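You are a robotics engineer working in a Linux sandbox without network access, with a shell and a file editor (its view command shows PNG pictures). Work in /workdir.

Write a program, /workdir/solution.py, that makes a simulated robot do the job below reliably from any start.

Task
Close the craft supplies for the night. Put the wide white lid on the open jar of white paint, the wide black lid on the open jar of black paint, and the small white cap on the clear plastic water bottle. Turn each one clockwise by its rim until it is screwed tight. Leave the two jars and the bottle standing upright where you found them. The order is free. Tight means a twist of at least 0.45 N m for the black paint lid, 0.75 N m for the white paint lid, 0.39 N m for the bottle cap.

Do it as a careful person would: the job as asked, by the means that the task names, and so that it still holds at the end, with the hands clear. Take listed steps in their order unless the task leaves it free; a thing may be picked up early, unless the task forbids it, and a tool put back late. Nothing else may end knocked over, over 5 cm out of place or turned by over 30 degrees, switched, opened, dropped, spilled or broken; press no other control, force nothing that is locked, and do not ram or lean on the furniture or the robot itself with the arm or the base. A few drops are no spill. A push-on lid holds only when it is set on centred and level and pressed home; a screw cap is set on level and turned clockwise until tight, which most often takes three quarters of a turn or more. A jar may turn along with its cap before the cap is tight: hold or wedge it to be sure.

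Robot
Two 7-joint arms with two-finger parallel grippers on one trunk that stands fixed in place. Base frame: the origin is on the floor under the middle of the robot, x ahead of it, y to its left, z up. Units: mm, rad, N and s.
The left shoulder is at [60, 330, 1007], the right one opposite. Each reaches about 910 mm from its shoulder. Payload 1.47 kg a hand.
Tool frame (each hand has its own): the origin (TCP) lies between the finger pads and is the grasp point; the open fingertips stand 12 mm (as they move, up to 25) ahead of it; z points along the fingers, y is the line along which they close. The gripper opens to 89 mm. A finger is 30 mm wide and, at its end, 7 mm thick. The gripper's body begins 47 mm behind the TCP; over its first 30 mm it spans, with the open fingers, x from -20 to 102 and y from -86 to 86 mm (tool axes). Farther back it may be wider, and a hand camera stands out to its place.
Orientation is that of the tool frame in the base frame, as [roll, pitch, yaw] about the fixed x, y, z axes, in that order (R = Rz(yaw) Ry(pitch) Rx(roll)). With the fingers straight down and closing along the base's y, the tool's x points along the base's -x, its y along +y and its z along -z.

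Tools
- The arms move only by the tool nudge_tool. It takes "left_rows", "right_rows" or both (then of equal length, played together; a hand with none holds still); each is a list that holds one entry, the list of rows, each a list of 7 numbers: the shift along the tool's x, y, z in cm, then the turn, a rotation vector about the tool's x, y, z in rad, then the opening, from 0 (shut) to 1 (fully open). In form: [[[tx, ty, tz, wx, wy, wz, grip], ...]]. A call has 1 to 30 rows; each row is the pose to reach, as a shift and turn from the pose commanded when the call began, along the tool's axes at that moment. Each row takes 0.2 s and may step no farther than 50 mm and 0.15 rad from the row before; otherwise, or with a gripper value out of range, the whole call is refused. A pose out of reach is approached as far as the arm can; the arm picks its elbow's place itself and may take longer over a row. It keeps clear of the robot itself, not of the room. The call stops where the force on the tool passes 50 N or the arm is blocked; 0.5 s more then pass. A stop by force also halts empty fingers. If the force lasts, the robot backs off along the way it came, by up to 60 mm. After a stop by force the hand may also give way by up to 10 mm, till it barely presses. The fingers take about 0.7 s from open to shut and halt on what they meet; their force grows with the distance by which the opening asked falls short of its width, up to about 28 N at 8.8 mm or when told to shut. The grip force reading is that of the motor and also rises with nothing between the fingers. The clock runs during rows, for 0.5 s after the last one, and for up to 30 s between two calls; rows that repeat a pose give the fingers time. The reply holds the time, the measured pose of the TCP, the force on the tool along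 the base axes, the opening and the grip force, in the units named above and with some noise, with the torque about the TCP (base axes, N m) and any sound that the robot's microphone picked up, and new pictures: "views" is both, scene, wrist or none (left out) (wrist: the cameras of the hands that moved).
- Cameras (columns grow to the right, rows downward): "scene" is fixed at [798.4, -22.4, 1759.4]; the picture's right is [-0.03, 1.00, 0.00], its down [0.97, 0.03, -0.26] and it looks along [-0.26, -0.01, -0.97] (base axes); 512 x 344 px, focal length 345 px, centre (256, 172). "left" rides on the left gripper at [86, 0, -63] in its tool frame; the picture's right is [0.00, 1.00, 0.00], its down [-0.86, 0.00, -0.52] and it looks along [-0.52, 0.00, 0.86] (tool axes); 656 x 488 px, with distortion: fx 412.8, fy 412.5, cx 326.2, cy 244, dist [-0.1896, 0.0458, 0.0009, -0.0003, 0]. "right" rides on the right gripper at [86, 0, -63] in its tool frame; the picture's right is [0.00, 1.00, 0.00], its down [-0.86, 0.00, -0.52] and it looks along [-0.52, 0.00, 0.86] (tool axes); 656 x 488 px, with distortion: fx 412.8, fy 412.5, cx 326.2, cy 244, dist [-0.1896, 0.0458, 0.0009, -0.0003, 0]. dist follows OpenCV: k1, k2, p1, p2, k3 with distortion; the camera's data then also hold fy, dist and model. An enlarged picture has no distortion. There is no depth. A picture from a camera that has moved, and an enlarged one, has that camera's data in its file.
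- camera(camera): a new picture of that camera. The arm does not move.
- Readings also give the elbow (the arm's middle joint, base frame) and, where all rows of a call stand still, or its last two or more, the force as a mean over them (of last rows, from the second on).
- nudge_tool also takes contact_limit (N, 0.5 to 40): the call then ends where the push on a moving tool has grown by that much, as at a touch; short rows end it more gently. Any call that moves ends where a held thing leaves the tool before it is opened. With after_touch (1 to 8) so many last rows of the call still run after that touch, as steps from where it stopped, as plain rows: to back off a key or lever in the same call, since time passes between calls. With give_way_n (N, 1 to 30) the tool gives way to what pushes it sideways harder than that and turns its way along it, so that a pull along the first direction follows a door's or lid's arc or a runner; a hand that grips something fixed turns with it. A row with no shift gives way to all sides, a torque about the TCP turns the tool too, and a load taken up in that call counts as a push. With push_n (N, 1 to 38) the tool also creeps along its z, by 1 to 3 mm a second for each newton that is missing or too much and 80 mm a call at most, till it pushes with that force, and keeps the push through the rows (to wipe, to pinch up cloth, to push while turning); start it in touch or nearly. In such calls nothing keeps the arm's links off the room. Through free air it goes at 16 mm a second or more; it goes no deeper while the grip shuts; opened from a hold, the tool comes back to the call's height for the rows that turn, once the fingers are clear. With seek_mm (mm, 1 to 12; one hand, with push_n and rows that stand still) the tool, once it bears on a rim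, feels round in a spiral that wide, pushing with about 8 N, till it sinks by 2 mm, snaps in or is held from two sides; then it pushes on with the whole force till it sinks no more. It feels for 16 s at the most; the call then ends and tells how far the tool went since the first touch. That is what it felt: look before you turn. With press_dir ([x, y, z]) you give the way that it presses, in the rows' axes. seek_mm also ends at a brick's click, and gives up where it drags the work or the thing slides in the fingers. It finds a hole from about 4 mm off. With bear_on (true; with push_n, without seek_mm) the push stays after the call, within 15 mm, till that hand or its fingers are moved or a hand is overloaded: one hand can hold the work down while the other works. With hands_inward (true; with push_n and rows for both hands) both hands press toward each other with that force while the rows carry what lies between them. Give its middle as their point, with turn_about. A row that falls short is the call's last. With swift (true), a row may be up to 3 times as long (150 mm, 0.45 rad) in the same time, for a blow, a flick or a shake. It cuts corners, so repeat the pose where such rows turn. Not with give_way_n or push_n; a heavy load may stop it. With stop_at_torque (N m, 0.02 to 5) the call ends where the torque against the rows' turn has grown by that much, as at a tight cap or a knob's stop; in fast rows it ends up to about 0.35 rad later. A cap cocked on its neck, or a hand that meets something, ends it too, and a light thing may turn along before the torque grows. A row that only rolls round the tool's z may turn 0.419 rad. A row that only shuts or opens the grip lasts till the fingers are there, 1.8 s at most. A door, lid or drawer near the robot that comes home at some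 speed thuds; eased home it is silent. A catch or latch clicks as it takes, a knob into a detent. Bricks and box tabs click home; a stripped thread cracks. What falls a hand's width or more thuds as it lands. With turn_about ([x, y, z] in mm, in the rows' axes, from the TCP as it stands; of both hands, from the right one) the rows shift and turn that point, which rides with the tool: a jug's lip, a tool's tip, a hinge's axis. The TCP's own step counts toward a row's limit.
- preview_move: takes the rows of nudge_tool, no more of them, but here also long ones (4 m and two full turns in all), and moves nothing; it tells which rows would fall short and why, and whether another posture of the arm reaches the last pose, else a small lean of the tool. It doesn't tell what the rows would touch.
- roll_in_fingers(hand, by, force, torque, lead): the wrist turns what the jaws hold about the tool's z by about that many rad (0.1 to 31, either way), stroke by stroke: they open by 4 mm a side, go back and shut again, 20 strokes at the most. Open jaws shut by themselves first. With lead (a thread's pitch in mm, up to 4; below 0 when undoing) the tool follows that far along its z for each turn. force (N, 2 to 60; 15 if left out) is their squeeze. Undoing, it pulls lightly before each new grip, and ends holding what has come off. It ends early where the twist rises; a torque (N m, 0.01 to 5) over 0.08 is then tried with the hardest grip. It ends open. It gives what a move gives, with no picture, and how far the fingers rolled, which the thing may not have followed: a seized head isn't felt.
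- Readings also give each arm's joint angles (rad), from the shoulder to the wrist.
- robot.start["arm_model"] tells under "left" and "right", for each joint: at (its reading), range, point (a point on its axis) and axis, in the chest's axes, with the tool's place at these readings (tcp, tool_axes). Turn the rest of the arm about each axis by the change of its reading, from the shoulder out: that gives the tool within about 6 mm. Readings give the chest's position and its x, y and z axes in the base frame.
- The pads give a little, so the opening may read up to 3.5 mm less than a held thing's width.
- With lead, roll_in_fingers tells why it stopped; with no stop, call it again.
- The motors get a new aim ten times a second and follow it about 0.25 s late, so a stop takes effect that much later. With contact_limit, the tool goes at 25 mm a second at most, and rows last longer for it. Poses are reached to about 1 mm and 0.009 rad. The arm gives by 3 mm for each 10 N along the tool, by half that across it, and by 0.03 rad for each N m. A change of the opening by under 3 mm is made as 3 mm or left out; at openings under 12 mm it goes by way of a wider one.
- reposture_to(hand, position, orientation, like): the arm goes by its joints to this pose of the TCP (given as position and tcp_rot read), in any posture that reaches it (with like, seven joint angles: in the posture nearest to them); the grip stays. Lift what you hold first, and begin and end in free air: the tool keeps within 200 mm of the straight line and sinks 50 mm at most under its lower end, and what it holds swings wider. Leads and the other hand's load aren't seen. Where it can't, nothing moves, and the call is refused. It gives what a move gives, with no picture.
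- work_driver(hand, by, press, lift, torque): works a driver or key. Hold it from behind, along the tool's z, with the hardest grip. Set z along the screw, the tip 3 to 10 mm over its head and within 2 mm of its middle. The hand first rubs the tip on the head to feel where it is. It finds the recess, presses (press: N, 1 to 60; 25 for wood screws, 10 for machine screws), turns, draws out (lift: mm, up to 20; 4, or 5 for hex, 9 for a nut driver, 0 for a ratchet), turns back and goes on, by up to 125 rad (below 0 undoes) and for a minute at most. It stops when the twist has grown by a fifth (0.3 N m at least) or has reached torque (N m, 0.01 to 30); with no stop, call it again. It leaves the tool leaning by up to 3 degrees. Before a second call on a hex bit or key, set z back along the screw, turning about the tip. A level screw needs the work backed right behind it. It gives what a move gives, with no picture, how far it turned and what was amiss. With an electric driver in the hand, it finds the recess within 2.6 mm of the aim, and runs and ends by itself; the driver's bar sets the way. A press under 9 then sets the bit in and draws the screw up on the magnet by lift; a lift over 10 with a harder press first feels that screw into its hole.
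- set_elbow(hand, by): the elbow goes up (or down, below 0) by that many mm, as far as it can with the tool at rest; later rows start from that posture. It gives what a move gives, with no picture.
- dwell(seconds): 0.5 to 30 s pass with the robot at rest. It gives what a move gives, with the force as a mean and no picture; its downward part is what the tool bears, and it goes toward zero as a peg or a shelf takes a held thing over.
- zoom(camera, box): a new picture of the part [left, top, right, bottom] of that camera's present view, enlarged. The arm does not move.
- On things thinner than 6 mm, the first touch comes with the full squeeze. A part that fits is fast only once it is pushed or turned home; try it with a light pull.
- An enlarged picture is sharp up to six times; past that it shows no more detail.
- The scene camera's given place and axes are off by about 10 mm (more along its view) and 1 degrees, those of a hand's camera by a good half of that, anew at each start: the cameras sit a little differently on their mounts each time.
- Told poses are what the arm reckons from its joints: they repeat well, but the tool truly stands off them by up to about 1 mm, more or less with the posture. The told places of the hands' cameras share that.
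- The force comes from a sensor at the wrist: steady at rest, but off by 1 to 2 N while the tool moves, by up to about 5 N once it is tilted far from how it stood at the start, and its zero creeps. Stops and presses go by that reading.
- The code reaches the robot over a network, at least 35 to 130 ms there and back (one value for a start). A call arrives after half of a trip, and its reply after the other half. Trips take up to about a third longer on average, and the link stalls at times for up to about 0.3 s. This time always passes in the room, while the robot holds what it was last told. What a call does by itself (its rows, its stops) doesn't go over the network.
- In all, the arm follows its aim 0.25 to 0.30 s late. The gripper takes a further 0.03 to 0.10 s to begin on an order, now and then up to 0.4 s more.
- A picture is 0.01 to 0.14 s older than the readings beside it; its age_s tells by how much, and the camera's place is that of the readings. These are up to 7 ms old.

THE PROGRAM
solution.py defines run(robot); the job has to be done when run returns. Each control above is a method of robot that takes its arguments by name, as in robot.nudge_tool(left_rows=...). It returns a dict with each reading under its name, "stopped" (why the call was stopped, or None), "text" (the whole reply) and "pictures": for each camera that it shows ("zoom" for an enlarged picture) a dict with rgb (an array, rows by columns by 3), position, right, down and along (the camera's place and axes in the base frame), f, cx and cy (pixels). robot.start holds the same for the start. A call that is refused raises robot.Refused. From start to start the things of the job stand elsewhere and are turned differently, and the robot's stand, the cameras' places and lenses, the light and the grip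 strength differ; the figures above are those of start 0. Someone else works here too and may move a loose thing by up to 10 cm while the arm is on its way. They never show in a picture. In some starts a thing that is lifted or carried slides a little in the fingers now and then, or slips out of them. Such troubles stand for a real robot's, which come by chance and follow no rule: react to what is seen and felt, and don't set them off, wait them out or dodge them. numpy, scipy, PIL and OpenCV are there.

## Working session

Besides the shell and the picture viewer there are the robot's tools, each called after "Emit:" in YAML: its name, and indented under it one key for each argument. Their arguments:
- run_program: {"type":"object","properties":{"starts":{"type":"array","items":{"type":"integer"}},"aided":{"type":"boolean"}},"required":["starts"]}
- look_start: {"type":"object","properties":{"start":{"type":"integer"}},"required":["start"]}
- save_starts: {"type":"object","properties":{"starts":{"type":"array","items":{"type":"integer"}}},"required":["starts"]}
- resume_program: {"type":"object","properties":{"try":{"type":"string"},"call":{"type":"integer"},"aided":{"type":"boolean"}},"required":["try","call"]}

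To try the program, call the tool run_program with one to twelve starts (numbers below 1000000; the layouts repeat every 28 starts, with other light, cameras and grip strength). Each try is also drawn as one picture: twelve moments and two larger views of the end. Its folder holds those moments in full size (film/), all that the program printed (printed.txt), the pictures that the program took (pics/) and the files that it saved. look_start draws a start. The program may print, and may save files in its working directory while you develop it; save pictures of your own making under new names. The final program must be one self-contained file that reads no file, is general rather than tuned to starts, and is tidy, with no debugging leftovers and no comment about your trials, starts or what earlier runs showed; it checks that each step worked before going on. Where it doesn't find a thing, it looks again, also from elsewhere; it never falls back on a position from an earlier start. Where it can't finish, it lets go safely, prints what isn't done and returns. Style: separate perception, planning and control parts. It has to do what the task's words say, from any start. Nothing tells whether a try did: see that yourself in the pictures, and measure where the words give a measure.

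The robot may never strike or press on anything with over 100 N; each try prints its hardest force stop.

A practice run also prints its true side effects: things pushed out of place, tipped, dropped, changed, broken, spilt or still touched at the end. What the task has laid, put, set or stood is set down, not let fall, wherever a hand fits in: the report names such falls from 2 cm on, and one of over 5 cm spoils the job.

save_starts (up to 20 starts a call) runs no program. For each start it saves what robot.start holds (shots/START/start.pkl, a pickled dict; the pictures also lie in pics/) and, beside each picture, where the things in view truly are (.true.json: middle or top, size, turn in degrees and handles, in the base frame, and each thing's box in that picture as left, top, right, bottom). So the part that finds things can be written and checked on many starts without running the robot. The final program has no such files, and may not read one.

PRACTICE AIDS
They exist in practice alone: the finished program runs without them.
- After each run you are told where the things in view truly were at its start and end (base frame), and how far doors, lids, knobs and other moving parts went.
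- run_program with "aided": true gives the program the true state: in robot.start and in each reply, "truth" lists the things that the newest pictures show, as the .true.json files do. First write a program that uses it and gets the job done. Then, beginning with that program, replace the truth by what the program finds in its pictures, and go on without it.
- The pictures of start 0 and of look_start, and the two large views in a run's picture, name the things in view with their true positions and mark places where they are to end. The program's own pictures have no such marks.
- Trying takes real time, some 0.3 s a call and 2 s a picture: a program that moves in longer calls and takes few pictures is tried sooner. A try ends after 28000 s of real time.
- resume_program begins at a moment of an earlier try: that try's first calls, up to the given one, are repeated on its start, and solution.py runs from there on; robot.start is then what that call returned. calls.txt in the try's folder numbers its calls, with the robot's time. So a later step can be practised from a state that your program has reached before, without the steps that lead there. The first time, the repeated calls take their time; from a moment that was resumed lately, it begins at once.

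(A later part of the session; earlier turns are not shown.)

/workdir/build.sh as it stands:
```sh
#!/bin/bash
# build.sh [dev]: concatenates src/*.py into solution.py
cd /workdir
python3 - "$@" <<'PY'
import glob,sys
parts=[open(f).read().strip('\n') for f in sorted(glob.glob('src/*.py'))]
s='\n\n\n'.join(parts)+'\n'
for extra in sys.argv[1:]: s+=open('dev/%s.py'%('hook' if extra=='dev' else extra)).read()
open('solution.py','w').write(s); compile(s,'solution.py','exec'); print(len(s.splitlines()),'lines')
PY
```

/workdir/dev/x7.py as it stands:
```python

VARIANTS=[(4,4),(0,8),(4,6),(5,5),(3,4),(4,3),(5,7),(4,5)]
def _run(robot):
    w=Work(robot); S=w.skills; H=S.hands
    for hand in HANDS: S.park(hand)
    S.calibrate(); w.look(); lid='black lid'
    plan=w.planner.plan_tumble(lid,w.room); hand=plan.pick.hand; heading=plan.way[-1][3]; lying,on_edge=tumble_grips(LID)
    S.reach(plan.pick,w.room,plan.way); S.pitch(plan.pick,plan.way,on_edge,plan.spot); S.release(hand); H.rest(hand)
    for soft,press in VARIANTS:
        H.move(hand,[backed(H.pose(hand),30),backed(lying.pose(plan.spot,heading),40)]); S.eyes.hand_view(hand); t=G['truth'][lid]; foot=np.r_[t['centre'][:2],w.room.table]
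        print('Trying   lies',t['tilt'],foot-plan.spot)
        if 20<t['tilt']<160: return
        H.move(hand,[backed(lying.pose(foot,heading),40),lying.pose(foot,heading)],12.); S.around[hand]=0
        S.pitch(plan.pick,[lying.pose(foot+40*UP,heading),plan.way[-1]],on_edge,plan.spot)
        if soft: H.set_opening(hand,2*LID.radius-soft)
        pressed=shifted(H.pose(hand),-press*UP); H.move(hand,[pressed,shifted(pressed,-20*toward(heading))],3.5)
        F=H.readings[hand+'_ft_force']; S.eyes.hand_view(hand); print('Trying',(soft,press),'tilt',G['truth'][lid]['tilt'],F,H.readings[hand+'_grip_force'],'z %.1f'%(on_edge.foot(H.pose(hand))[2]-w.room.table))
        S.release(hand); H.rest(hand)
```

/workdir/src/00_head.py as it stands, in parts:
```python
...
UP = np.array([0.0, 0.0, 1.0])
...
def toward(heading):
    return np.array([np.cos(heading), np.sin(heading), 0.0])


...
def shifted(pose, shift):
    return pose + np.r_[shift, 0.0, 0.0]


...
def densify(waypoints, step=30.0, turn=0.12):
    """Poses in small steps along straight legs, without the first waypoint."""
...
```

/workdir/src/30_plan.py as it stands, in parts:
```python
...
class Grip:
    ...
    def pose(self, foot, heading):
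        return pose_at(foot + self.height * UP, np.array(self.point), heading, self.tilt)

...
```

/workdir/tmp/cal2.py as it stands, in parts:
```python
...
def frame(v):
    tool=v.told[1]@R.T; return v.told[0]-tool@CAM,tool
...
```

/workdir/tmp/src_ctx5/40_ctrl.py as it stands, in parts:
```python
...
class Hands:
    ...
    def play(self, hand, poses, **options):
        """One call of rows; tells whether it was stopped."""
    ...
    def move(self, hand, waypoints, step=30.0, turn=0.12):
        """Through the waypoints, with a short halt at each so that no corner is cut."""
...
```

Emit:
run_program:
  starts: [71,76,78]
  aided: true

```text
start 71: the program ran to its end; ended at 300 s after 145 calls; force stops 0; side effects: none; picture: runs/038_start71/film.png
truly, at the start (base frame, mm): white paint jar middle [411.0, -63.0, 793.0], turned 27.0 degrees; black paint jar middle [414.0, 40.0, 793.0], turned 78.0 degrees; water bottle middle [647.0, -21.0, 854.0], turned 84.0 degrees; white paint lid middle [480.0, 120.0, 766.0], turned -90.0 degrees; black paint lid middle [480.0, -220.0, 766.0], turned -90.0 degrees; bottle cap middle [620.0, -180.0, 768.0], turned -90.0 degrees
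truly, at the end (base frame, mm): white paint jar middle [411.0, -63.0, 793.0], turned 27.0 degrees; black paint jar middle [414.0, 40.0, 793.0], turned 78.0 degrees; water bottle middle [647.0, -21.0, 854.0], turned 84.0 degrees; black paint lid middle [487.0, -182.0, 766.0], turned -94.0 degrees; bottle cap middle [620.0, -180.0, 768.0], turned -90.0 degrees; high digit cube middle [695.0, -245.0, 774.0], turned -73.0 degrees; month bar middle [769.0, -168.0, 765.0], turned 87.0 degrees; wood offcut middle [669.0, 41.0, 764.0], turned -105.0 degrees; white paint lid middle [480.0, 120.0, 766.0], turned -90.0 degrees; low digit cube middle [822.0, -169.0, 782.0], turned -104.0 degrees; month bar middle [838.0, -191.0, 782.0], turned -107.0 degrees; wood offcut middle [695.0, 93.0, 764.0], turned -50.0 degrees; block calendar middle [869.0, -201.0, 782.0], turned -104.0 degrees; glue gun middle [763.0, -489.0, 776.0], turned -67.0 degrees; glue gun trigger middle [765.0, -478.0, 776.0], turned to -0.0 degrees (shut 0.0, open 17.0); house sign middle [903.0, -196.0, 764.0], turned -102.0 degrees
truly, parts that move: loaded glue stick slides from 0 (shut) to 126 (open) mm: 0 at the start, 0 to 0 on the way, 0 at the end; glue gun trigger turns from 0 (shut) to 17 (open) degrees: -0 at the start, -0 to -0 on the way, -0 at the end
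Trying   lies 180 [-28. -30.   0.]
Trying (4, 4) tilt 59 [2.2, 0.5, 0.8] 8.3 z -1.6
Trying   lies 0 [-23. -35.   0.]
Trying (0, 8) tilt 124 [0.7, 1.2, 6.8] 27.8 z -2.7
Trying   lies 180 [-10. -27.   0.]
Trying (4, 6) tilt 60 [-0.4, -0.5, 4.9] 7.3 z -1.9
Trying   lies 0 [-15. -25.   0.]
Trying (5, 5) tilt 109 [1.8, 2.5, 2.3] 11.7 z -1.4
Trying   lies 180 [-22. -39.   0.]
Trying (3, 4) tilt 62 [0.4, 0.0, 0.9] 4.0 z -2.8
Trying   lies 0 [-16. -28.   0.]
Trying (4, 3) tilt 102 [1.8, 1.8, 1.2] 9.2 z -0.0
Trying   lies 180 [-25. -42.   0.]
Trying (5, 7) tilt 88 [2.9, 4.6, 5.7] 10.9 z -1.3
Trying   lies 180 [12. 19.  0.]
Trying (4, 5) tilt 60 [-0.2, 0.6, 1.7] 9.4 z -1.9

start 76: the program ran to its end; ended at 290 s after 146 calls; force stops 0; side effects: none; picture: runs/038_start76/film.png
truly, at the start (base frame, mm): white paint jar middle [441.0, 86.0, 793.0], turned 22.0 degrees; black paint jar middle [448.0, -147.0, 793.0], turned 6.0 degrees; water bottle middle [654.0, 60.0, 854.0], turned 113.0 degrees; white paint lid middle [530.0, 170.0, 766.0], turned -90.0 degrees; black paint lid middle [530.0, -170.0, 766.0], turned -90.0 degrees
truly, at the end (base frame, mm): white paint jar middle [441.0, 86.0, 793.0], turned 22.0 degrees; black paint jar middle [448.0, -147.0, 793.0], turned 6.0 degrees; water bottle middle [654.0, 60.0, 854.0], turned 113.0 degrees; black paint lid middle [563.0, -72.0, 766.0], turned 29.0 degrees; bottle cap middle [670.0, -130.0, 768.0], turned -90.0 degrees; high digit cube middle [745.0, -195.0, 774.0], turned -73.0 degrees; wood offcut middle [719.0, 91.0, 764.0], turned -105.0 degrees; white paint lid middle [530.0, 170.0, 766.0], turned -90.0 degrees; month bar middle [819.0, -118.0, 765.0], turned 87.0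 degrees; wood offcut middle [745.0, 143.0, 764.0], turned -50.0 degrees; low digit cube middle [872.0, -119.0, 782.0], turned -104.0 degrees; month bar middle [888.0, -141.0, 782.0], turned -107.0 degrees; block calendar middle [919.0, -151.0, 782.0], turned -104.0 degrees; loaded glue stick middle [834.0, -312.0, 776.0], slid to 0.0 (shut 0.0, open 126.0); house sign middle [953.0, -146.0, 764.0], turned -102.0 degrees; blank plaque middle [735.0, 280.0, 766.0], turned -86.0 degrees
truly, parts that move: loaded glue stick slides from 0 (shut) to 126 (open) mm: 0 at the start, 0 to 0 on the way, 0 at the end; glue gun trigger turns from 0 (shut) to 17 (open) degrees: -0 at the start, -0 to -0 on the way, -0 at the end
Trying   lies 180 [ 15. -40.   0.]
Trying (4, 4) tilt 55 [-0.4, 0.0, 2.1] 11.8 z -5.0
Trying   lies 0 [ 20. -41.   0.]
Trying (0, 8) tilt 119 [-3.1, 1.9, 9.5] 27.4 z -5.1
Trying   lies 180 [ 23. -29.   0.]
Trying (4, 6) tilt 56 [0.2, 1.1, 4.8] 11.9 z -4.5
Trying   lies 0 [ 30. -33.   0.]
Trying (5, 5) tilt 115 [-1.2, 1.3, 5.2] 14.0 z -3.8
Trying   lies 180 [ 17. -34.   0.]
Trying (3, 4) tilt 68 [0.2, 0.6, 4.9] 9.7 z -2.5
Trying   lies 0 [ 18. -41.   0.]
Trying (4, 3) tilt 90 [-1.0, 0.9, 5.2] 11.8 z -1.0
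Trying   lies 180 [ 32. -43.   0.]
Trying (5, 7) tilt 54 [0.2, 0.6, 4.8] 17.5 z -5.8
Trying   lies 0 [ 20. -23.   0.]
Trying (4, 5) tilt 123 [-1.3, 1.1, 3.0] 11.4 z -4.8

start 78: the program ran to its end; ended at 287 s after 145 calls; force stops 0; side effects: none; picture: runs/038_start78/film.png
truly, at the start (base frame, mm): white paint jar middle [658.0, 165.0, 793.0], turned 176.0 degrees; black paint jar middle [621.0, -9.0, 793.0], turned 33.0 degrees; water bottle middle [737.0, -76.0, 854.0], turned 86.0 degrees; black paint lid middle [530.0, -120.0, 766.0], turned -90.0 degrees; white paint lid middle [530.0, 220.0, 766.0], turned -90.0 degrees; bottle cap middle [670.0, -80.0, 768.0], turned -90.0 degrees
truly, at the end (base frame, mm): white paint jar middle [658.0, 165.0, 793.0], turned 176.0 degrees; black paint jar middle [621.0, -9.0, 793.0], turned 33.0 degrees; water bottle middle [737.0, -76.0, 854.0], turned 86.0 degrees; black paint lid middle [521.0, -169.0, 766.0], turned -92.0 degrees; bottle cap middle [670.0, -80.0, 768.0], turned -90.0 degrees; high digit cube middle [745.0, -145.0, 774.0], turned -73.0 degrees; month bar middle [819.0, -68.0, 765.0], turned 87.0 degrees; loaded glue stick middle [834.0, -262.0, 776.0], slid to 0.0 (shut 0.0, open 126.0); glue gun middle [813.0, -389.0, 776.0], turned -67.0 degrees; low digit cube middle [872.0, -69.0, 782.0], turned -104.0 degrees; wood offcut middle [719.0, 141.0, 764.0], turned -105.0 degrees; month bar middle [888.0, -91.0, 782.0], turned -107.0 degrees; white paint lid middle [530.0, 220.0, 766.0], turned -90.0 degrees; block calendar middle [919.0, -101.0, 782.0], turned -104.0 degrees; wood offcut middle [745.0, 193.0, 764.0], turned -50.0 degrees; house sign middle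 [953.0, -96.0, 764.0], turned -102.0 degrees
truly, parts that move: loaded glue stick slides from 0 (shut) to 126 (open) mm: 0 at the start, 0 to 0 on the way, 0 at the end; glue gun trigger turns from 0 (shut) to 17 (open) degrees: -0 at the start, -0 to -0 on the way, -0 at the end
Trying   lies 180 [-31. -24.   0.]
Trying (4, 4) tilt 90 [2.8, 2.3, 5.0] 9.0 z 2.8
Trying   lies 180 [15.  6.  0.]
Trying (0, 8) tilt 59 [2.4, 1.0, 9.3] 28.3 z -1.0
Trying   lies 0 [-40. -19.   0.]
Trying (4, 6) tilt 128 [0.9, 0.2, 2.5] 11.7 z -1.5
Trying   lies 180 [-33. -14.   0.]
Trying (5, 5) tilt 59 [0.7, 1.8, 3.2] 14.6 z -1.1
Trying   lies 0 [-46. -17.   0.]
Trying (3, 4) tilt 124 [-0.5, 0.2, 0.0] 6.8 z -1.4
Trying   lies 180 [-36. -13.   0.]
Trying (4, 3) tilt 59 [1.4, 1.1, 1.7] 12.3 z -0.7
Trying   lies 0 [-24. -11.   0.]
Trying (5, 7) tilt 128 [-0.8, 0.2, 4.9] 15.9 z -2.6
Trying   lies 180 [-33. -14.   0.]
Trying (4, 5) tilt 54 [1.2, 0.8, 2.6] 12.4 z -2.1
```

```bash
cd /workdir && python3 - <<'E'
s=open('dev/x7.py').read()
s=s.replace("VARIANTS=[(4,4),(0,8),(4,6),(5,5),(3,4),(4,3),(5,7),(4,5)]","VARIANTS=[(0,15),(0,15),(0,12),(0,18),(4,9),(4,9),(0,15),(0,15)]")
s=s.replace("pressed=shifted(H.pose(hand),-press*UP); H.move(hand,[pressed,shifted(pressed,-20*toward(heading))],3.5)","p=H.pose(hand); H.play(hand,[p]*5+list(densify([p,shifted(p,-20*toward(heading))],2.5)),push_n=press,press_dir=(-H.frame(hand)[1][2]).tolist())")
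open('dev/x7.py','w').write(s)
E
./build.sh dev x7
```

```text
1898 lines
```

Emit:
run_program:
  starts: [71,76,78]
  aided: true

```text
start 71: the program ran to its end; ended at 125 s after 69 calls; force stops 0; side effects: none; picture: runs/039_start71/film.png
truly, at the start (base frame, mm): white paint jar middle [411.0, -63.0, 793.0], turned 27.0 degrees; black paint jar middle [414.0, 40.0, 793.0], turned 78.0 degrees; water bottle middle [647.0, -21.0, 854.0], turned 84.0 degrees; white paint lid middle [480.0, 120.0, 766.0], turned -90.0 degrees; black paint lid middle [480.0, -220.0, 766.0], turned -90.0 degrees; bottle cap middle [620.0, -180.0, 768.0], turned -90.0 degrees
truly, at the end (base frame, mm): white paint jar middle [411.0, -63.0, 793.0], turned 27.0 degrees; black paint jar middle [414.0, 40.0, 793.0], turned 78.0 degrees; water bottle middle [647.0, -21.0, 854.0], turned 84.0 degrees; black paint lid middle [517.0, -130.0, 766.0], turned 13.0 degrees; bottle cap middle [620.0, -180.0, 768.0], turned -90.0 degrees; high digit cube middle [695.0, -245.0, 774.0], turned -73.0 degrees; wood offcut middle [669.0, 41.0, 764.0], turned -105.0 degrees; month bar middle [769.0, -168.0, 765.0], turned 87.0 degrees; white paint lid middle [480.0, 120.0, 766.0], turned -90.0 degrees; wood offcut middle [695.0, 93.0, 764.0], turned -50.0 degrees; low digit cube middle [822.0, -169.0, 782.0], turned -104.0 degrees; month bar middle [838.0, -191.0, 782.0], turned -107.0 degrees; block calendar middle [869.0, -201.0, 782.0], turned -104.0 degrees; loaded glue stick middle [784.0, -362.0, 776.0], slid to 0.0 (shut 0.0, open 126.0); house sign middle [903.0, -196.0, 764.0], turned -102.0 degrees; glue gun middle [763.0, -489.0, 776.0], turned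 -67.0 degrees
truly, parts that move: loaded glue stick slides from 0 (shut) to 126 (open) mm: 0 at the start, 0 to 0 on the way, 0 at the end; glue gun trigger turns from 0 (shut) to 17 (open) degrees: -0 at the start, -0 to -0 on the way, -0 at the end
Trying   lies 180 [-27. -33.   0.]
Trying (0, 15) tilt 77 [3.8, 7.4, 15.7] 27.1 z -1.5
CRASH Traceback (most recent call last):
  File "solution.py", line 1877, in run
    try: _run(Spy(robot))
         ~~~~^^^^^^^^^^^^
  File "solution.py", line 1890, in _run
    H.move(hand,[backed(H.pose(hand),30),backed(lying.pose(plan.spot,heading),40)]); S.eyes.hand_view(hand); t=G['truth'][lid]; foot=np.r_[t['centre'][:2],w.room.table]
    ~~~~~~^^^^^^^^^^^^^^^^^^^^^^^^^^^^^^^^^^^^^^^^^^^^^^^^^^^^^^^^^^^^^^^^^^^^^^^^^
  File "solution.py", line 1842, in _move
    try: return _mv0(s,hand,wps,*a)
                ~~~~^^^^^^^^^^^^^^^
  File "solution.py", line 1274, in move
    raise Trouble(f"the {hand} hand fell short of its aim")
<run_path>.Trouble: the right hand fell short of its aim

start 76: the program ran to its end; ended at 118 s after 70 calls; force stops 0; side effects: paint white is still touched; picture: runs/039_start76/film.png
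truly, at the start (base frame, mm): white paint jar middle [441.0, 86.0, 793.0], turned 22.0 degrees; black paint jar middle [448.0, -147.0, 793.0], turned 6.0 degrees; water bottle middle [654.0, 60.0, 854.0], turned 113.0 degrees; white paint lid middle [530.0, 170.0, 766.0], turned -90.0 degrees; black paint lid middle [530.0, -170.0, 766.0], turned -90.0 degrees
truly, at the end (base frame, mm): white paint jar middle [441.0, 86.0, 793.0], turned 22.0 degrees; black paint jar middle [448.0, -147.0, 793.0], turned 6.0 degrees; water bottle middle [654.0, 60.0, 854.0], turned 113.0 degrees; black paint lid middle [527.0, -21.0, 766.0], turned 54.0 degrees; bottle cap middle [670.0, -130.0, 768.0], turned -90.0 degrees; white paint lid middle [530.0, 170.0, 766.0], turned -90.0 degrees; wood offcut middle [719.0, 91.0, 764.0], turned -105.0 degrees; high digit cube middle [745.0, -195.0, 774.0], turned -73.0 degrees; wood offcut middle [745.0, 143.0, 764.0], turned -50.0 degrees; month bar middle [819.0, -118.0, 765.0], turned 87.0 degrees; low digit cube middle [872.0, -119.0, 782.0], turned -104.0 degrees; month bar middle [888.0, -141.0, 782.0], turned -107.0 degrees; blank plaque middle [735.0, 280.0, 766.0], turned -86.0 degrees; block calendar middle [919.0, -151.0, 782.0], turned -104.0 degrees; loaded glue stick middle [834.0, -312.0, 776.0], slid to 0.0 (shut 0.0, open 126.0); house sign middle [953.0, -146.0, 764.0], turned -102.0 degrees
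truly, parts that move: loaded glue stick slides from 0 (shut) to 126 (open) mm: 0 at the start, 0 to 0 on the way, 0 at the end; glue gun trigger turns from 0 (shut) to 17 (open) degrees: -0 at the start, -0 to -0 on the way, -0 at the end
Trying   lies 180 [ 13. -38.   0.]
Trying (0, 15) tilt 89 [-6.5, 6.8, 15.1] 27.9 z -0.5
CRASH Traceback (most recent call last):
  File "solution.py", line 1877, in run
    try: _run(Spy(robot))
         ~~~~^^^^^^^^^^^^
  File "solution.py", line 1890, in _run
    H.move(hand,[backed(H.pose(hand),30),backed(lying.pose(plan.spot,heading),40)]); S.eyes.hand_view(hand); t=G['truth'][lid]; foot=np.r_[t['centre'][:2],w.room.table]
    ~~~~~~^^^^^^^^^^^^^^^^^^^^^^^^^^^^^^^^^^^^^^^^^^^^^^^^^^^^^^^^^^^^^^^^^^^^^^^^^
  File "solution.py", line 1842, in _move
    try: return _mv0(s,hand,wps,*a)
                ~~~~^^^^^^^^^^^^^^^
  File "solution.py", line 1274, in move
    raise Trouble(f"the {hand} hand fell short of its aim")
<run_path>.Trouble: the right hand fell short of its aim

start 78: the program ran to its end; ended at 117 s after 69 calls; force stops 0; side effects: none; picture: runs/039_start78/film.png
truly, at the start (base frame, mm): white paint jar middle [658.0, 165.0, 793.0], turned 176.0 degrees; black paint jar middle [621.0, -9.0, 793.0], turned 33.0 degrees; water bottle middle [737.0, -76.0, 854.0], turned 86.0 degrees; black paint lid middle [530.0, -120.0, 766.0], turned -90.0 degrees; white paint lid middle [530.0, 220.0, 766.0], turned -90.0 degrees; bottle cap middle [670.0, -80.0, 768.0], turned -90.0 degrees
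truly, at the end (base frame, mm): white paint jar middle [658.0, 165.0, 793.0], turned 176.0 degrees; black paint jar middle [621.0, -9.0, 793.0], turned 33.0 degrees; water bottle middle [737.0, -76.0, 854.0], turned 86.0 degrees; black paint lid middle [562.0, -151.0, 766.0], turned -34.0 degrees; bottle cap middle [670.0, -80.0, 768.0], turned -90.0 degrees; high digit cube middle [745.0, -145.0, 774.0], turned -73.0 degrees; month bar middle [819.0, -68.0, 765.0], turned 87.0 degrees; loaded glue stick middle [834.0, -262.0, 776.0], slid to 0.0 (shut 0.0, open 126.0); low digit cube middle [872.0, -69.0, 782.0], turned -104.0 degrees; month bar middle [888.0, -91.0, 782.0], turned -107.0 degrees; glue gun middle [813.0, -389.0, 776.0], turned -67.0 degrees; wood offcut middle [719.0, 141.0, 764.0], turned -105.0 degrees; block calendar middle [919.0, -101.0, 782.0], turned -104.0 degrees; white paint lid middle [530.0, 220.0, 766.0], turned -90.0 degrees; house sign middle [953.0, -96.0, 764.0], turned -102.0 degrees; wood offcut middle [745.0, 193.0, 764.0], turned -50.0 degrees
truly, parts that move: loaded glue stick slides from 0 (shut) to 126 (open) mm: 0 at the start, 0 to 0 on the way, 0 at the end; glue gun trigger turns from 0 (shut) to 17 (open) degrees: -0 at the start, -0 to -0 on the way, -0 at the end
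Trying   lies 180 [-32. -23.   0.]
Trying (0, 15) tilt 88 [9.4, 4.6, 15.7] 27.2 z 1.1
CRASH Traceback (most recent call last):
  File "solution.py", line 1877, in run
    try: _run(Spy(robot))
         ~~~~^^^^^^^^^^^^
  File "solution.py", line 1890, in _run
    H.move(hand,[backed(H.pose(hand),30),backed(lying.pose(plan.spot,heading),40)]); S.eyes.hand_view(hand); t=G['truth'][lid]; foot=np.r_[t['centre'][:2],w.room.table]
    ~~~~~~^^^^^^^^^^^^^^^^^^^^^^^^^^^^^^^^^^^^^^^^^^^^^^^^^^^^^^^^^^^^^^^^^^^^^^^^^
  File "solution.py", line 1842, in _move
    try: return _mv0(s,hand,wps,*a)
                ~~~~^^^^^^^^^^^^^^^
  File "solution.py", line 1274, in move
    raise Trouble(f"the {hand} hand fell short of its aim")
<run_path>.Trouble: the right hand fell short of its aim
```

```bash
cd /workdir && ls && cat build.sh && wc -l src/*.py && cat src/40_ctrl.py
```

```text
build.sh
dev
list.py
mont.py
pics
runs
shots
solution.py
src
start0
tmp
#!/bin/bash
# build.sh [dev]: concatenates src/*.py into solution.py
cd /workdir
python3 - "$@" <<'PY'
import glob,sys
parts=[open(f).read().strip('\n') for f in sorted(glob.glob('src/*.py'))]
s='\n\n\n'.join(parts)+'\n'
for extra in sys.argv[1:]: s+=open('dev/%s.py'%('hook' if extra=='dev' else extra)).read()
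open('solution.py','w').write(s); compile(s,'solution.py','exec'); print(len(s.splitlines()),'lines')
PY
  152 src/00_head.py
  191 src/10_view.py
  267 src/20_things.py
   61 src/25_eyes.py
  536 src/30_plan.py
   96 src/40_ctrl.py
  306 src/50_skills.py
  138 src/60_job.py
 1747 total
# =============================================================================
# Control: moving the hands
# =============================================================================

class Hands:
    """Moves the hands along poses and keeps the newest readings."""

    def __init__(self, robot):
        self.robot = robot
        self.readings = dict(robot.start)
        self.opening = {hand: FULL_OPENING for hand in HANDS}
        self.heading = {hand: 0.0 for hand in HANDS}

    def note(self, reply):
        self.readings.update(reply)
        return reply

    def frame(self, hand):
        return (np.array(self.readings[f"{hand}_position"], float),
                Rotation.from_euler("xyz", self.readings[f"{hand}_tcp_rot"]).as_matrix())

    def pose(self, hand):
        position, tool = self.frame(hand)
        heading = np.arctan2(tool[0, 1], -tool[1, 1])
        heading = self.heading[hand] + wrap(heading - self.heading[hand])
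        return np.r_[position, heading, np.arctan2(-tool[2, 2], tool[2, 0])]

    def joints(self, hand):
        return np.array(self.readings[f"{hand}_joint angles"], float)

    def width(self, hand):
        return float(self.readings[f"{hand}_width"])

    def twist(self, hand, axis):
        """The torque on the hand about an upright line; it is positive while the hand turns something clockwise."""
        lever = (self.frame(hand)[0] - axis) / 1000
        return float(self.readings[f"{hand}_wrist_torque"][2] + np.cross(lever, self.readings[f"{hand}_ft_force"])[2])

    def play(self, hand, poses, **options):
        """One call of rows; tells whether it was stopped."""
        position, tool = self.frame(hand)
        poses = np.atleast_2d(poses)
        turns = Rotation.from_matrix(tool.T @ axes_of(poses[:, 3], poses[:, 4])).as_rotvec()
        rows = np.c_[(poses[:, :3] - position) @ tool / 10, turns,
                     np.full(len(poses), self.opening[hand] / FULL_OPENING)]
        reply = self.note(self.robot.nudge_tool(**{f"{hand}_rows": [rows.tolist()]}, **options))
        self.heading[hand] = poses[-1, 3]
        return bool(reply["stopped"])

    def move(self, hand, waypoints, step=30.0, turn=0.12):
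        """Through the waypoints, with a short halt at each so that no corner is cut."""
        corners = [self.pose(hand), *waypoints]
        poses = np.vstack([np.vstack([densify(leg, step, turn), leg[1]])
                           for leg in zip(corners[:-1], corners[1:])])
        for part in np.array_split(poses, int(np.ceil(len(poses) / 24))):
            if self.play(hand, part):
                raise Trouble(f"the {hand} hand was stopped: {self.readings['stopped']}")
            if np.linalg.norm((self.pose(hand) - part[-1])[:3]) > 8:
                raise Trouble(f"the {hand} hand fell short of its aim")

    def rise(self, hand, z):
        """Straight up to a height, or as far as the arm gets."""
        pose = self.pose(hand)
        self.play(hand, densify([pose, shifted(pose, max(z - pose[2], 0.0) * UP)]))

    def feel(self, hand, goal, limit, step=4.0):
        """Slowly toward the goal; tells whether the hand met something."""
        poses = densify([self.pose(hand), goal], step)
        return any(self.play(hand, part, contact_limit=limit)
                   for part in np.array_split(poses, int(np.ceil(len(poses) / 30))))

    def rest(self, hand):
        rows = [[0.0] * 6 + [self.opening[hand] / FULL_OPENING]] * 3
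        return self.note(self.robot.nudge_tool(**{f"{hand}_rows": [rows]}))

    def weigh(self, hand):
        """The downward force on the hand at rest."""
        return -float(self.rest(hand)[f"{hand}_ft_force"][2])

    def set_opening(self, hand, opening):
        self.opening[hand] = opening
        self.rest(hand)

    def reposture(self, hand, pose, joints):
        """To a pose by the joints.  Where the robot finds no way, it may find one with the elbow raised."""
        orientation = Rotation.from_matrix(axes_of(*pose[3:])).as_euler("xyz")
        for _ in range(6):
            try:
                self.note(self.robot.reposture_to(hand=hand, position=pose[:3].tolist(),
                                                  orientation=orientation.tolist(), like=joints.tolist()))
            except self.robot.Refused:
                self.note(self.robot.set_elbow(hand=hand, by=60.0))
            else:
                self.heading[hand] = pose[3]
                return
        raise Trouble(f"the {hand} arm finds no way to its resting posture")
```

```bash
cd /workdir && cat src/50_skills.py
```

```text
# =============================================================================
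# Control: the single steps
# =============================================================================

SINK = {LID: 6.0, CAP: 9.3}
THREAD_LEAD = 3.5
CARRY_LEG = 30.0


@dataclass
class Load:
    """What a hand has lifted, and the pose at which it took it."""
    name: str
    grip: Grip
    taken_at: np.ndarray


class Skills:
    """The single steps of the job.  Each raises Trouble if it does not work out.

    closed holds the containers that have their lids on, loose the feet of those whose
    lids are not tight yet, and lifted all that has been off the table and so may have
    fallen.  For each hand, loads tells what it bears, and around the grip and the foot
    of a standing thing that is between its fingers.
    """

    def __init__(self, robot):
        self.hands, self.eyes, self.planner = Hands(robot), Eyes(robot), Planner(robot.start)
        self.closed, self.loose, self.lifted = set(), {}, set()
        self.loads, self.around = {}, {}

    # Looking

    def look_round(self, hand):
        """Views of the table from the hand's lookouts; the hand stays at the last."""
        views = []
        for pose in self.planner.arms[hand].lookouts:
            self.hands.move(hand, [pose])
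            views.append(self.eyes.hand_view(hand))
        return views

    def calibrate(self):
        """Look round with the fingers at two openings, so that their outlines show against the table."""
        views, finger_shots = {}, {hand: [] for hand in HANDS}
        for hand, opening in product(HANDS, (36.0, FULL_OPENING)):
            self.hands.set_opening(hand, opening)
            views[hand] = self.look_round(hand)
            finger_shots[hand].append((brightest_of(views[hand]), self.hands.frame(hand), self.hands.width(hand)))
            self.park(hand)
        self.eyes.calibrate(views, finger_shots)

    def survey(self):
        """The room as it is now, with the hands at home.  What the scene camera misses, the hands look for."""
        scene = self.eyes.scene_view()
        for name, foot in list(self.loose.items()):
            fallen = self.eyes.things_in(scene, [LID_OF[name], UPTURNED[LID_OF[name]]], ()).values()
            if any(np.linalg.norm((lid - foot)[:2]) > 50.0 for lid in fallen):
                self.closed.remove(name)
                del self.loose[name]
        wanted = list(LID_OF)
        for lid in (job.lid for job in JOBS if job.container not in self.closed):
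            upturned = lid in self.lifted and self.eyes.things_in(scene, [UPTURNED[lid]], ())
            wanted.append(UPTURNED[lid] if upturned else lid)
        feet = self.eyes.things_in(scene, wanted, self.closed)
        for hand in HANDS:
            if len(feet) < len(wanted):
                for view in self.look_round(hand):
                    feet = {**self.eyes.things_in(self.eyes.overhead(view), wanted, self.closed), **feet}
                self.park(hand)
        return Room(self.eyes.table, feet, Clutter(scene, self.eyes.overviews, self.eyes.table, feet))

    # Taking and leaving

    def reach(self, plan, room, onward=()):
        """Bring the open fingers round a thing, looking for it twice on the way; gives its foot.

        The robot may have placed its elbow otherwise than planned, so the rest of the way is checked anew.
        """
        hand, name, grip = plan.hand, plan.name, plan.grip
        self.hands.opening[hand] = grip.opening
        self.hands.move(hand, plan.way)
        rest = [plan.way[-1], grip.pose(room.feet[name], plan.heading), *onward]
        if self.planner.arms[hand].follow(self.hands.joints(hand), rest, room.without(name), 0.0) is None:
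            raise Trouble(f"the {hand} arm has no room in the posture that it has taken")
        foot = self.eyes.locate(hand, name, self.closed, room.feet[name])
        self.around[hand] = grip, foot
        self.hands.move(hand, [backed(grip.pose(foot, plan.heading), grip.standoff - 35.0)], 12.0)
        foot = self.eyes.locate(hand, name, self.closed, foot)
        self.enclose(hand, name, grip, foot, plan.heading)
        return foot

    def enclose(self, hand, name, grip, foot, heading):
        self.around[hand] = grip, foot
        if self.hands.feel(hand, grip.pose(foot, heading), 3.0, 5.0):
            raise Trouble(f"the {hand} hand met something on its way to the {name}")

    def holds(self, hand, name):
        return abs(self.hands.width(hand) + 1.0 - 2 * SHAPES[name].radius) < 4.5

    def check_hold(self, hand, name):
        if not self.holds(hand, name):
            raise Trouble(f"the {hand} hand does not hold the {name}")

    def shut_on(self, hand, name):
        self.hands.set_opening(hand, 0.0)
        self.check_hold(hand, name)

    def take(self, plan, way):
        """Shut the fingers on a thing to lift it; gives the way, begun straight above the hand."""
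        self.shut_on(plan.hand, plan.name)
        start = self.hands.pose(plan.hand)
        self.loads[plan.hand] = Load(plan.name, plan.grip, start)
        self.lifted.add(plan.name)
        del self.around[plan.hand]
        return [np.r_[start[:2], way[0][2], start[3:]], *way[1:]]

    def carry(self, plan):
        """Carry the container between the fingers in short legs, with a check after each, and set it down."""
        hand, name, grip = plan.pick.hand, plan.pick.name, plan.pick.grip
        tare = self.hands.weigh(hand)
        way = self.take(plan.pick, plan.way)
        try:
            for leg, pose in enumerate([way[0], *densify(way, CARRY_LEG, 0.15)]):
                self.hands.move(hand, [pose], 10.0, 0.05)
                borne = self.hands.weigh(hand) - tare > 0.45 * grip.shape.weight
                in_sight = leg == 0 and grip.tilt < rad(60)
                if not borne or in_sight and self.eyes.sag(hand, name, self.closed, grip.foot(pose)) > 14.0:
                    raise Slip(f"the {name} slid down in the fingers")
        finally:
            self.set_down(hand)

    def lower(self, hand):
        """Lower the load, if it is still in the fingers, until something bears it."""
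        load, pose = self.loads[hand], self.hands.pose(hand)
        if self.holds(hand, load.name):
            self.hands.feel(hand, np.r_[pose[:2], load.taken_at[2] - 10.0, pose[3:]], 3.0, 2.0)

    def set_down(self, hand):
        self.lower(hand)
        self.release(hand)

    def release(self, hand):
        pose = self.hands.pose(hand)
        grip = replace(self.loads.pop(hand).grip, tilt=pose[4])
        self.around[hand] = grip, grip.foot(pose)
        self.hands.set_opening(hand, grip.opening)

    def put_back(self, hand, room):
        """Return a lid to where it was taken, if it is still in the fingers."""
        load = self.loads[hand]
        if self.holds(hand, load.name):
            raised, above = shifted(self.hands.pose(hand), HOVER * UP), shifted(load.taken_at, LID_LIFT * UP)
            route = find_route(self.planner.arms[hand], self.hands.joints(hand), raised, above,
                               load.grip.loaded_hand(), room.without(load.name))
            over = [raised, np.r_[above[:2], max(above[2], raised[2]), above[3:]]]
            self.hands.move(hand, route.waypoints if route else over, 20.0, 0.1)
        self.set_down(hand)

    def withdraw(self, hand, room):
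        """Put down what the hand carries, let go, and bring the hand home."""
        arms, second = self.planner.arms, other(hand)
        room = room.beside(arms[second].spheres(self.hands.joints(second), self.hands.width(second)))
        if hand in self.loads:
            self.put_back(hand, room)
        if hand in self.around:
            grip, foot = self.around.pop(hand)
            self.hands.set_opening(hand, grip.opening)
            self.hands.move(hand, [backed(grip.pose(foot, self.hands.pose(hand)[3]), grip.standoff)], 10.0)
        pose, home = self.hands.pose(hand), arms[hand].home
        if np.linalg.norm((pose - home)[:3]) > 10.0:
            route = find_route(arms[hand], self.hands.joints(hand), pose, home,
                               hand_spheres(self.hands.width(hand)), room)
            if route:
                self.hands.move(hand, route.waypoints[1:])
            else:
                self.hands.rise(hand, home[2])
            self.park(hand)

    def park(self, hand):
        arm = self.planner.arms[hand]
        self.hands.reposture(hand, arm.home, arm.home_joints)
        self.hands.set_opening(hand, FULL_OPENING)

    def let_go(self):
        """Set down any load right where it is, and open both hands."""
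        for hand in HANDS:
            if hand in self.loads:
                self.set_down(hand)
            self.hands.set_opening(hand, FULL_OPENING)

    # Turning a lid over

    def tumble(self, plan, room):
        """Stand an upturned lid on its edge, and bring it down on its hollow side."""
        hand, heading = plan.pick.hand, plan.way[-1][3]
        _, on_edge, *second = tumble_grips(plan.pick.grip.shape)
        self.reach(plan.pick, room, plan.way)
        self.pitch(plan.pick, plan.way, on_edge, plan.spot)
        if second:
            self.release(hand)
            foot = self.around[hand][1]
            self.hands.move(hand, [grip.pose(foot + 10.0 * UP, heading) for grip in (on_edge, second[0])])
            self.enclose(hand, plan.pick.name, second[0], foot, heading)
            way = [grip.pose(foot + SWING * UP, heading) for grip in second]
            self.pitch(replace(plan.pick, grip=second[0]), way, second[1], foot)
        else:
            self.tip_over(hand)
        self.release(hand)

    def pitch(self, pick, way, leaving, spot):
        """Take the lid between the fingers along a way, and lower it on a spot with the leaving grip."""
        self.hands.move(pick.hand, self.take(pick, way), 20.0, 0.1)
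        self.loads[pick.hand] = Load(pick.name, leaving, leaving.pose(spot, way[-1][3]))
        self.lower(pick.hand)
        self.check_hold(pick.hand, pick.name)

    def tip_over(self, hand):
        """Draw a wide lid back with its edge pressed on the table, so that it tips in the fingers."""
        pressed = shifted(self.hands.pose(hand), -4.0 * UP)
        self.hands.move(hand, [pressed, shifted(pressed, -TIP_DRAG * toward(pressed[3]))], 3.5)

    # Closing

    def close(self, plan, room):
        """Hold a container, put its lid on unless it is on already, and screw it tight."""
        job, turner = plan.job, other(plan.hold.hand)
        foot = self.reach(plan.hold, room)
        self.shut_on(plan.hold.hand, job.container)
        if plan.pick:
            self.reach(plan.pick, room, plan.way)
            self.hands.move(turner, self.take(plan.pick, plan.way), 20.0, 0.1)
            lid = self.set_on(plan, self.eyes.look_again(turner, job.container, foot))
            self.closed.add(job.container)
            self.loose[job.container] = foot
        else:
            self.hands.opening[turner] = plan.grip.opening
            self.hands.move(turner, plan.way)
            seated = foot + (SHAPES[job.container].height - SINK[plan.grip.shape] - 1.0) * UP
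            lid = self.eyes.locate(turner, job.lid, (), seated)
            self.enclose(turner, job.lid, plan.grip, lid, plan.stroke[0])
        self.screw_tight(plan, lid)
        del self.loose[job.container]

    def set_on(self, plan, foot):
        """Tap the lid on the rim, here and there, until it drops over it; gives the lid's foot.

        Two taps well off the middle come first: they tell how high the rim is, and
        whether the lid still sits level in the fingers.
        """
        job, hand, grip, heading = plan.job, plan.pick.hand, plan.grip, plan.stroke[0]
        rim = np.r_[foot[:2], grip.foot(self.loads[hand].taken_at)[2] + SHAPES[job.container].height]
        aside = 4.5 * toward(heading)
        levels = [self.tap(hand, rim + side * aside, heading, 12.0)[2] for side in (1, -1)]
        rim[2], search = np.mean(levels), RimSearch()
        while np.ptp(levels) < 3.0 and len(levels) < 40:
            reached = self.tap(hand, rim + search.best(), heading, 4.0)
            if min(levels) - reached[2] > 0.6 * SINK[grip.shape]:
                self.release(hand)
                return reached
            levels.append(reached[2])
            search.missed(reached - rim)
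        raise Trouble(f"the {job.lid} does not go on as it sits in the fingers")

    def tap(self, hand, spot, heading, gap):
        """Lower the held lid from a gap above a spot until it touches; gives its foot."""
        load, pose = self.loads[hand], self.hands.pose(hand)
        self.check_hold(hand, load.name)
        above = load.grip.pose(spot + gap * UP, heading)
        self.hands.move(hand, [np.r_[pose[:2], max(pose[2], above[2]), pose[3:]], above], 12.0)
        if not self.hands.feel(hand, shifted(above, -(gap + 18.0) * UP), 3.0, 2.0):
            raise Trouble(f"the {load.name} finds no rim to rest on")
        return load.grip.foot(self.hands.pose(hand))

    def screw_tight(self, plan, lid):
        """Turn the lid, whose foot is given, stroke by stroke until it is tight."""
        job, hand, grip, (first, last) = plan.job, other(plan.hold.hand), plan.grip, plan.stroke
        turned, snug = 0.0, False
        while turned < 3 * np.pi:
            foot = lid - THREAD_LEAD * min(turned / (2 * np.pi), 0.8) * UP
            self.around[hand] = grip, foot
            self.hands.set_opening(hand, 2 * grip.shape.radius + 12.0)
            back = densify([self.hands.pose(hand), grip.pose(foot, first)], turn=0.13)[:, 3]
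            self.hands.play(hand, [grip.pose(foot, heading) for heading in [*back, first]])
            zero = self.hands.twist(hand, foot)
            self.shut_on(hand, job.lid)
            if snug and self.tighten(hand, foot, zero, job.twist, last):
                return
            snug = not snug and self.stroke(hand, foot, first - last)
            turned += first - self.hands.pose(hand)[3]
        raise Trouble(f"the {job.lid} does not get tight")

    def stroke(self, hand, axis, sweep):
        """Turn clockwise with a light push, following the thread; tells whether the twist rose."""
        start, angles = self.hands.pose(hand), np.linspace(0, sweep, int(sweep / 0.07) + 2)[1:]
        return self.hands.play(hand, [shifted(swung(start, axis, -angle), -(0.5 + THREAD_LEAD * angle / (2 * np.pi)) * UP)
                                      for angle in angles], stop_at_torque=0.15)

    def tighten(self, hand, axis, zero, needed, last):
        """Turn on in small steps, reading the twist after each; tells whether it got tight."""
        twists = [0.0]
        while self.hands.pose(hand)[3] > last:
            self.hands.play(hand, [swung(self.hands.pose(hand), axis, -0.025)] * 3)
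            twists.append(self.hands.twist(hand, axis) - zero)
            if min(twists[-2:]) > 1.15 * needed + 0.03 or sum(twist > 1.05 * needed for twist in twists) >= 8:
                return True
        return False
```

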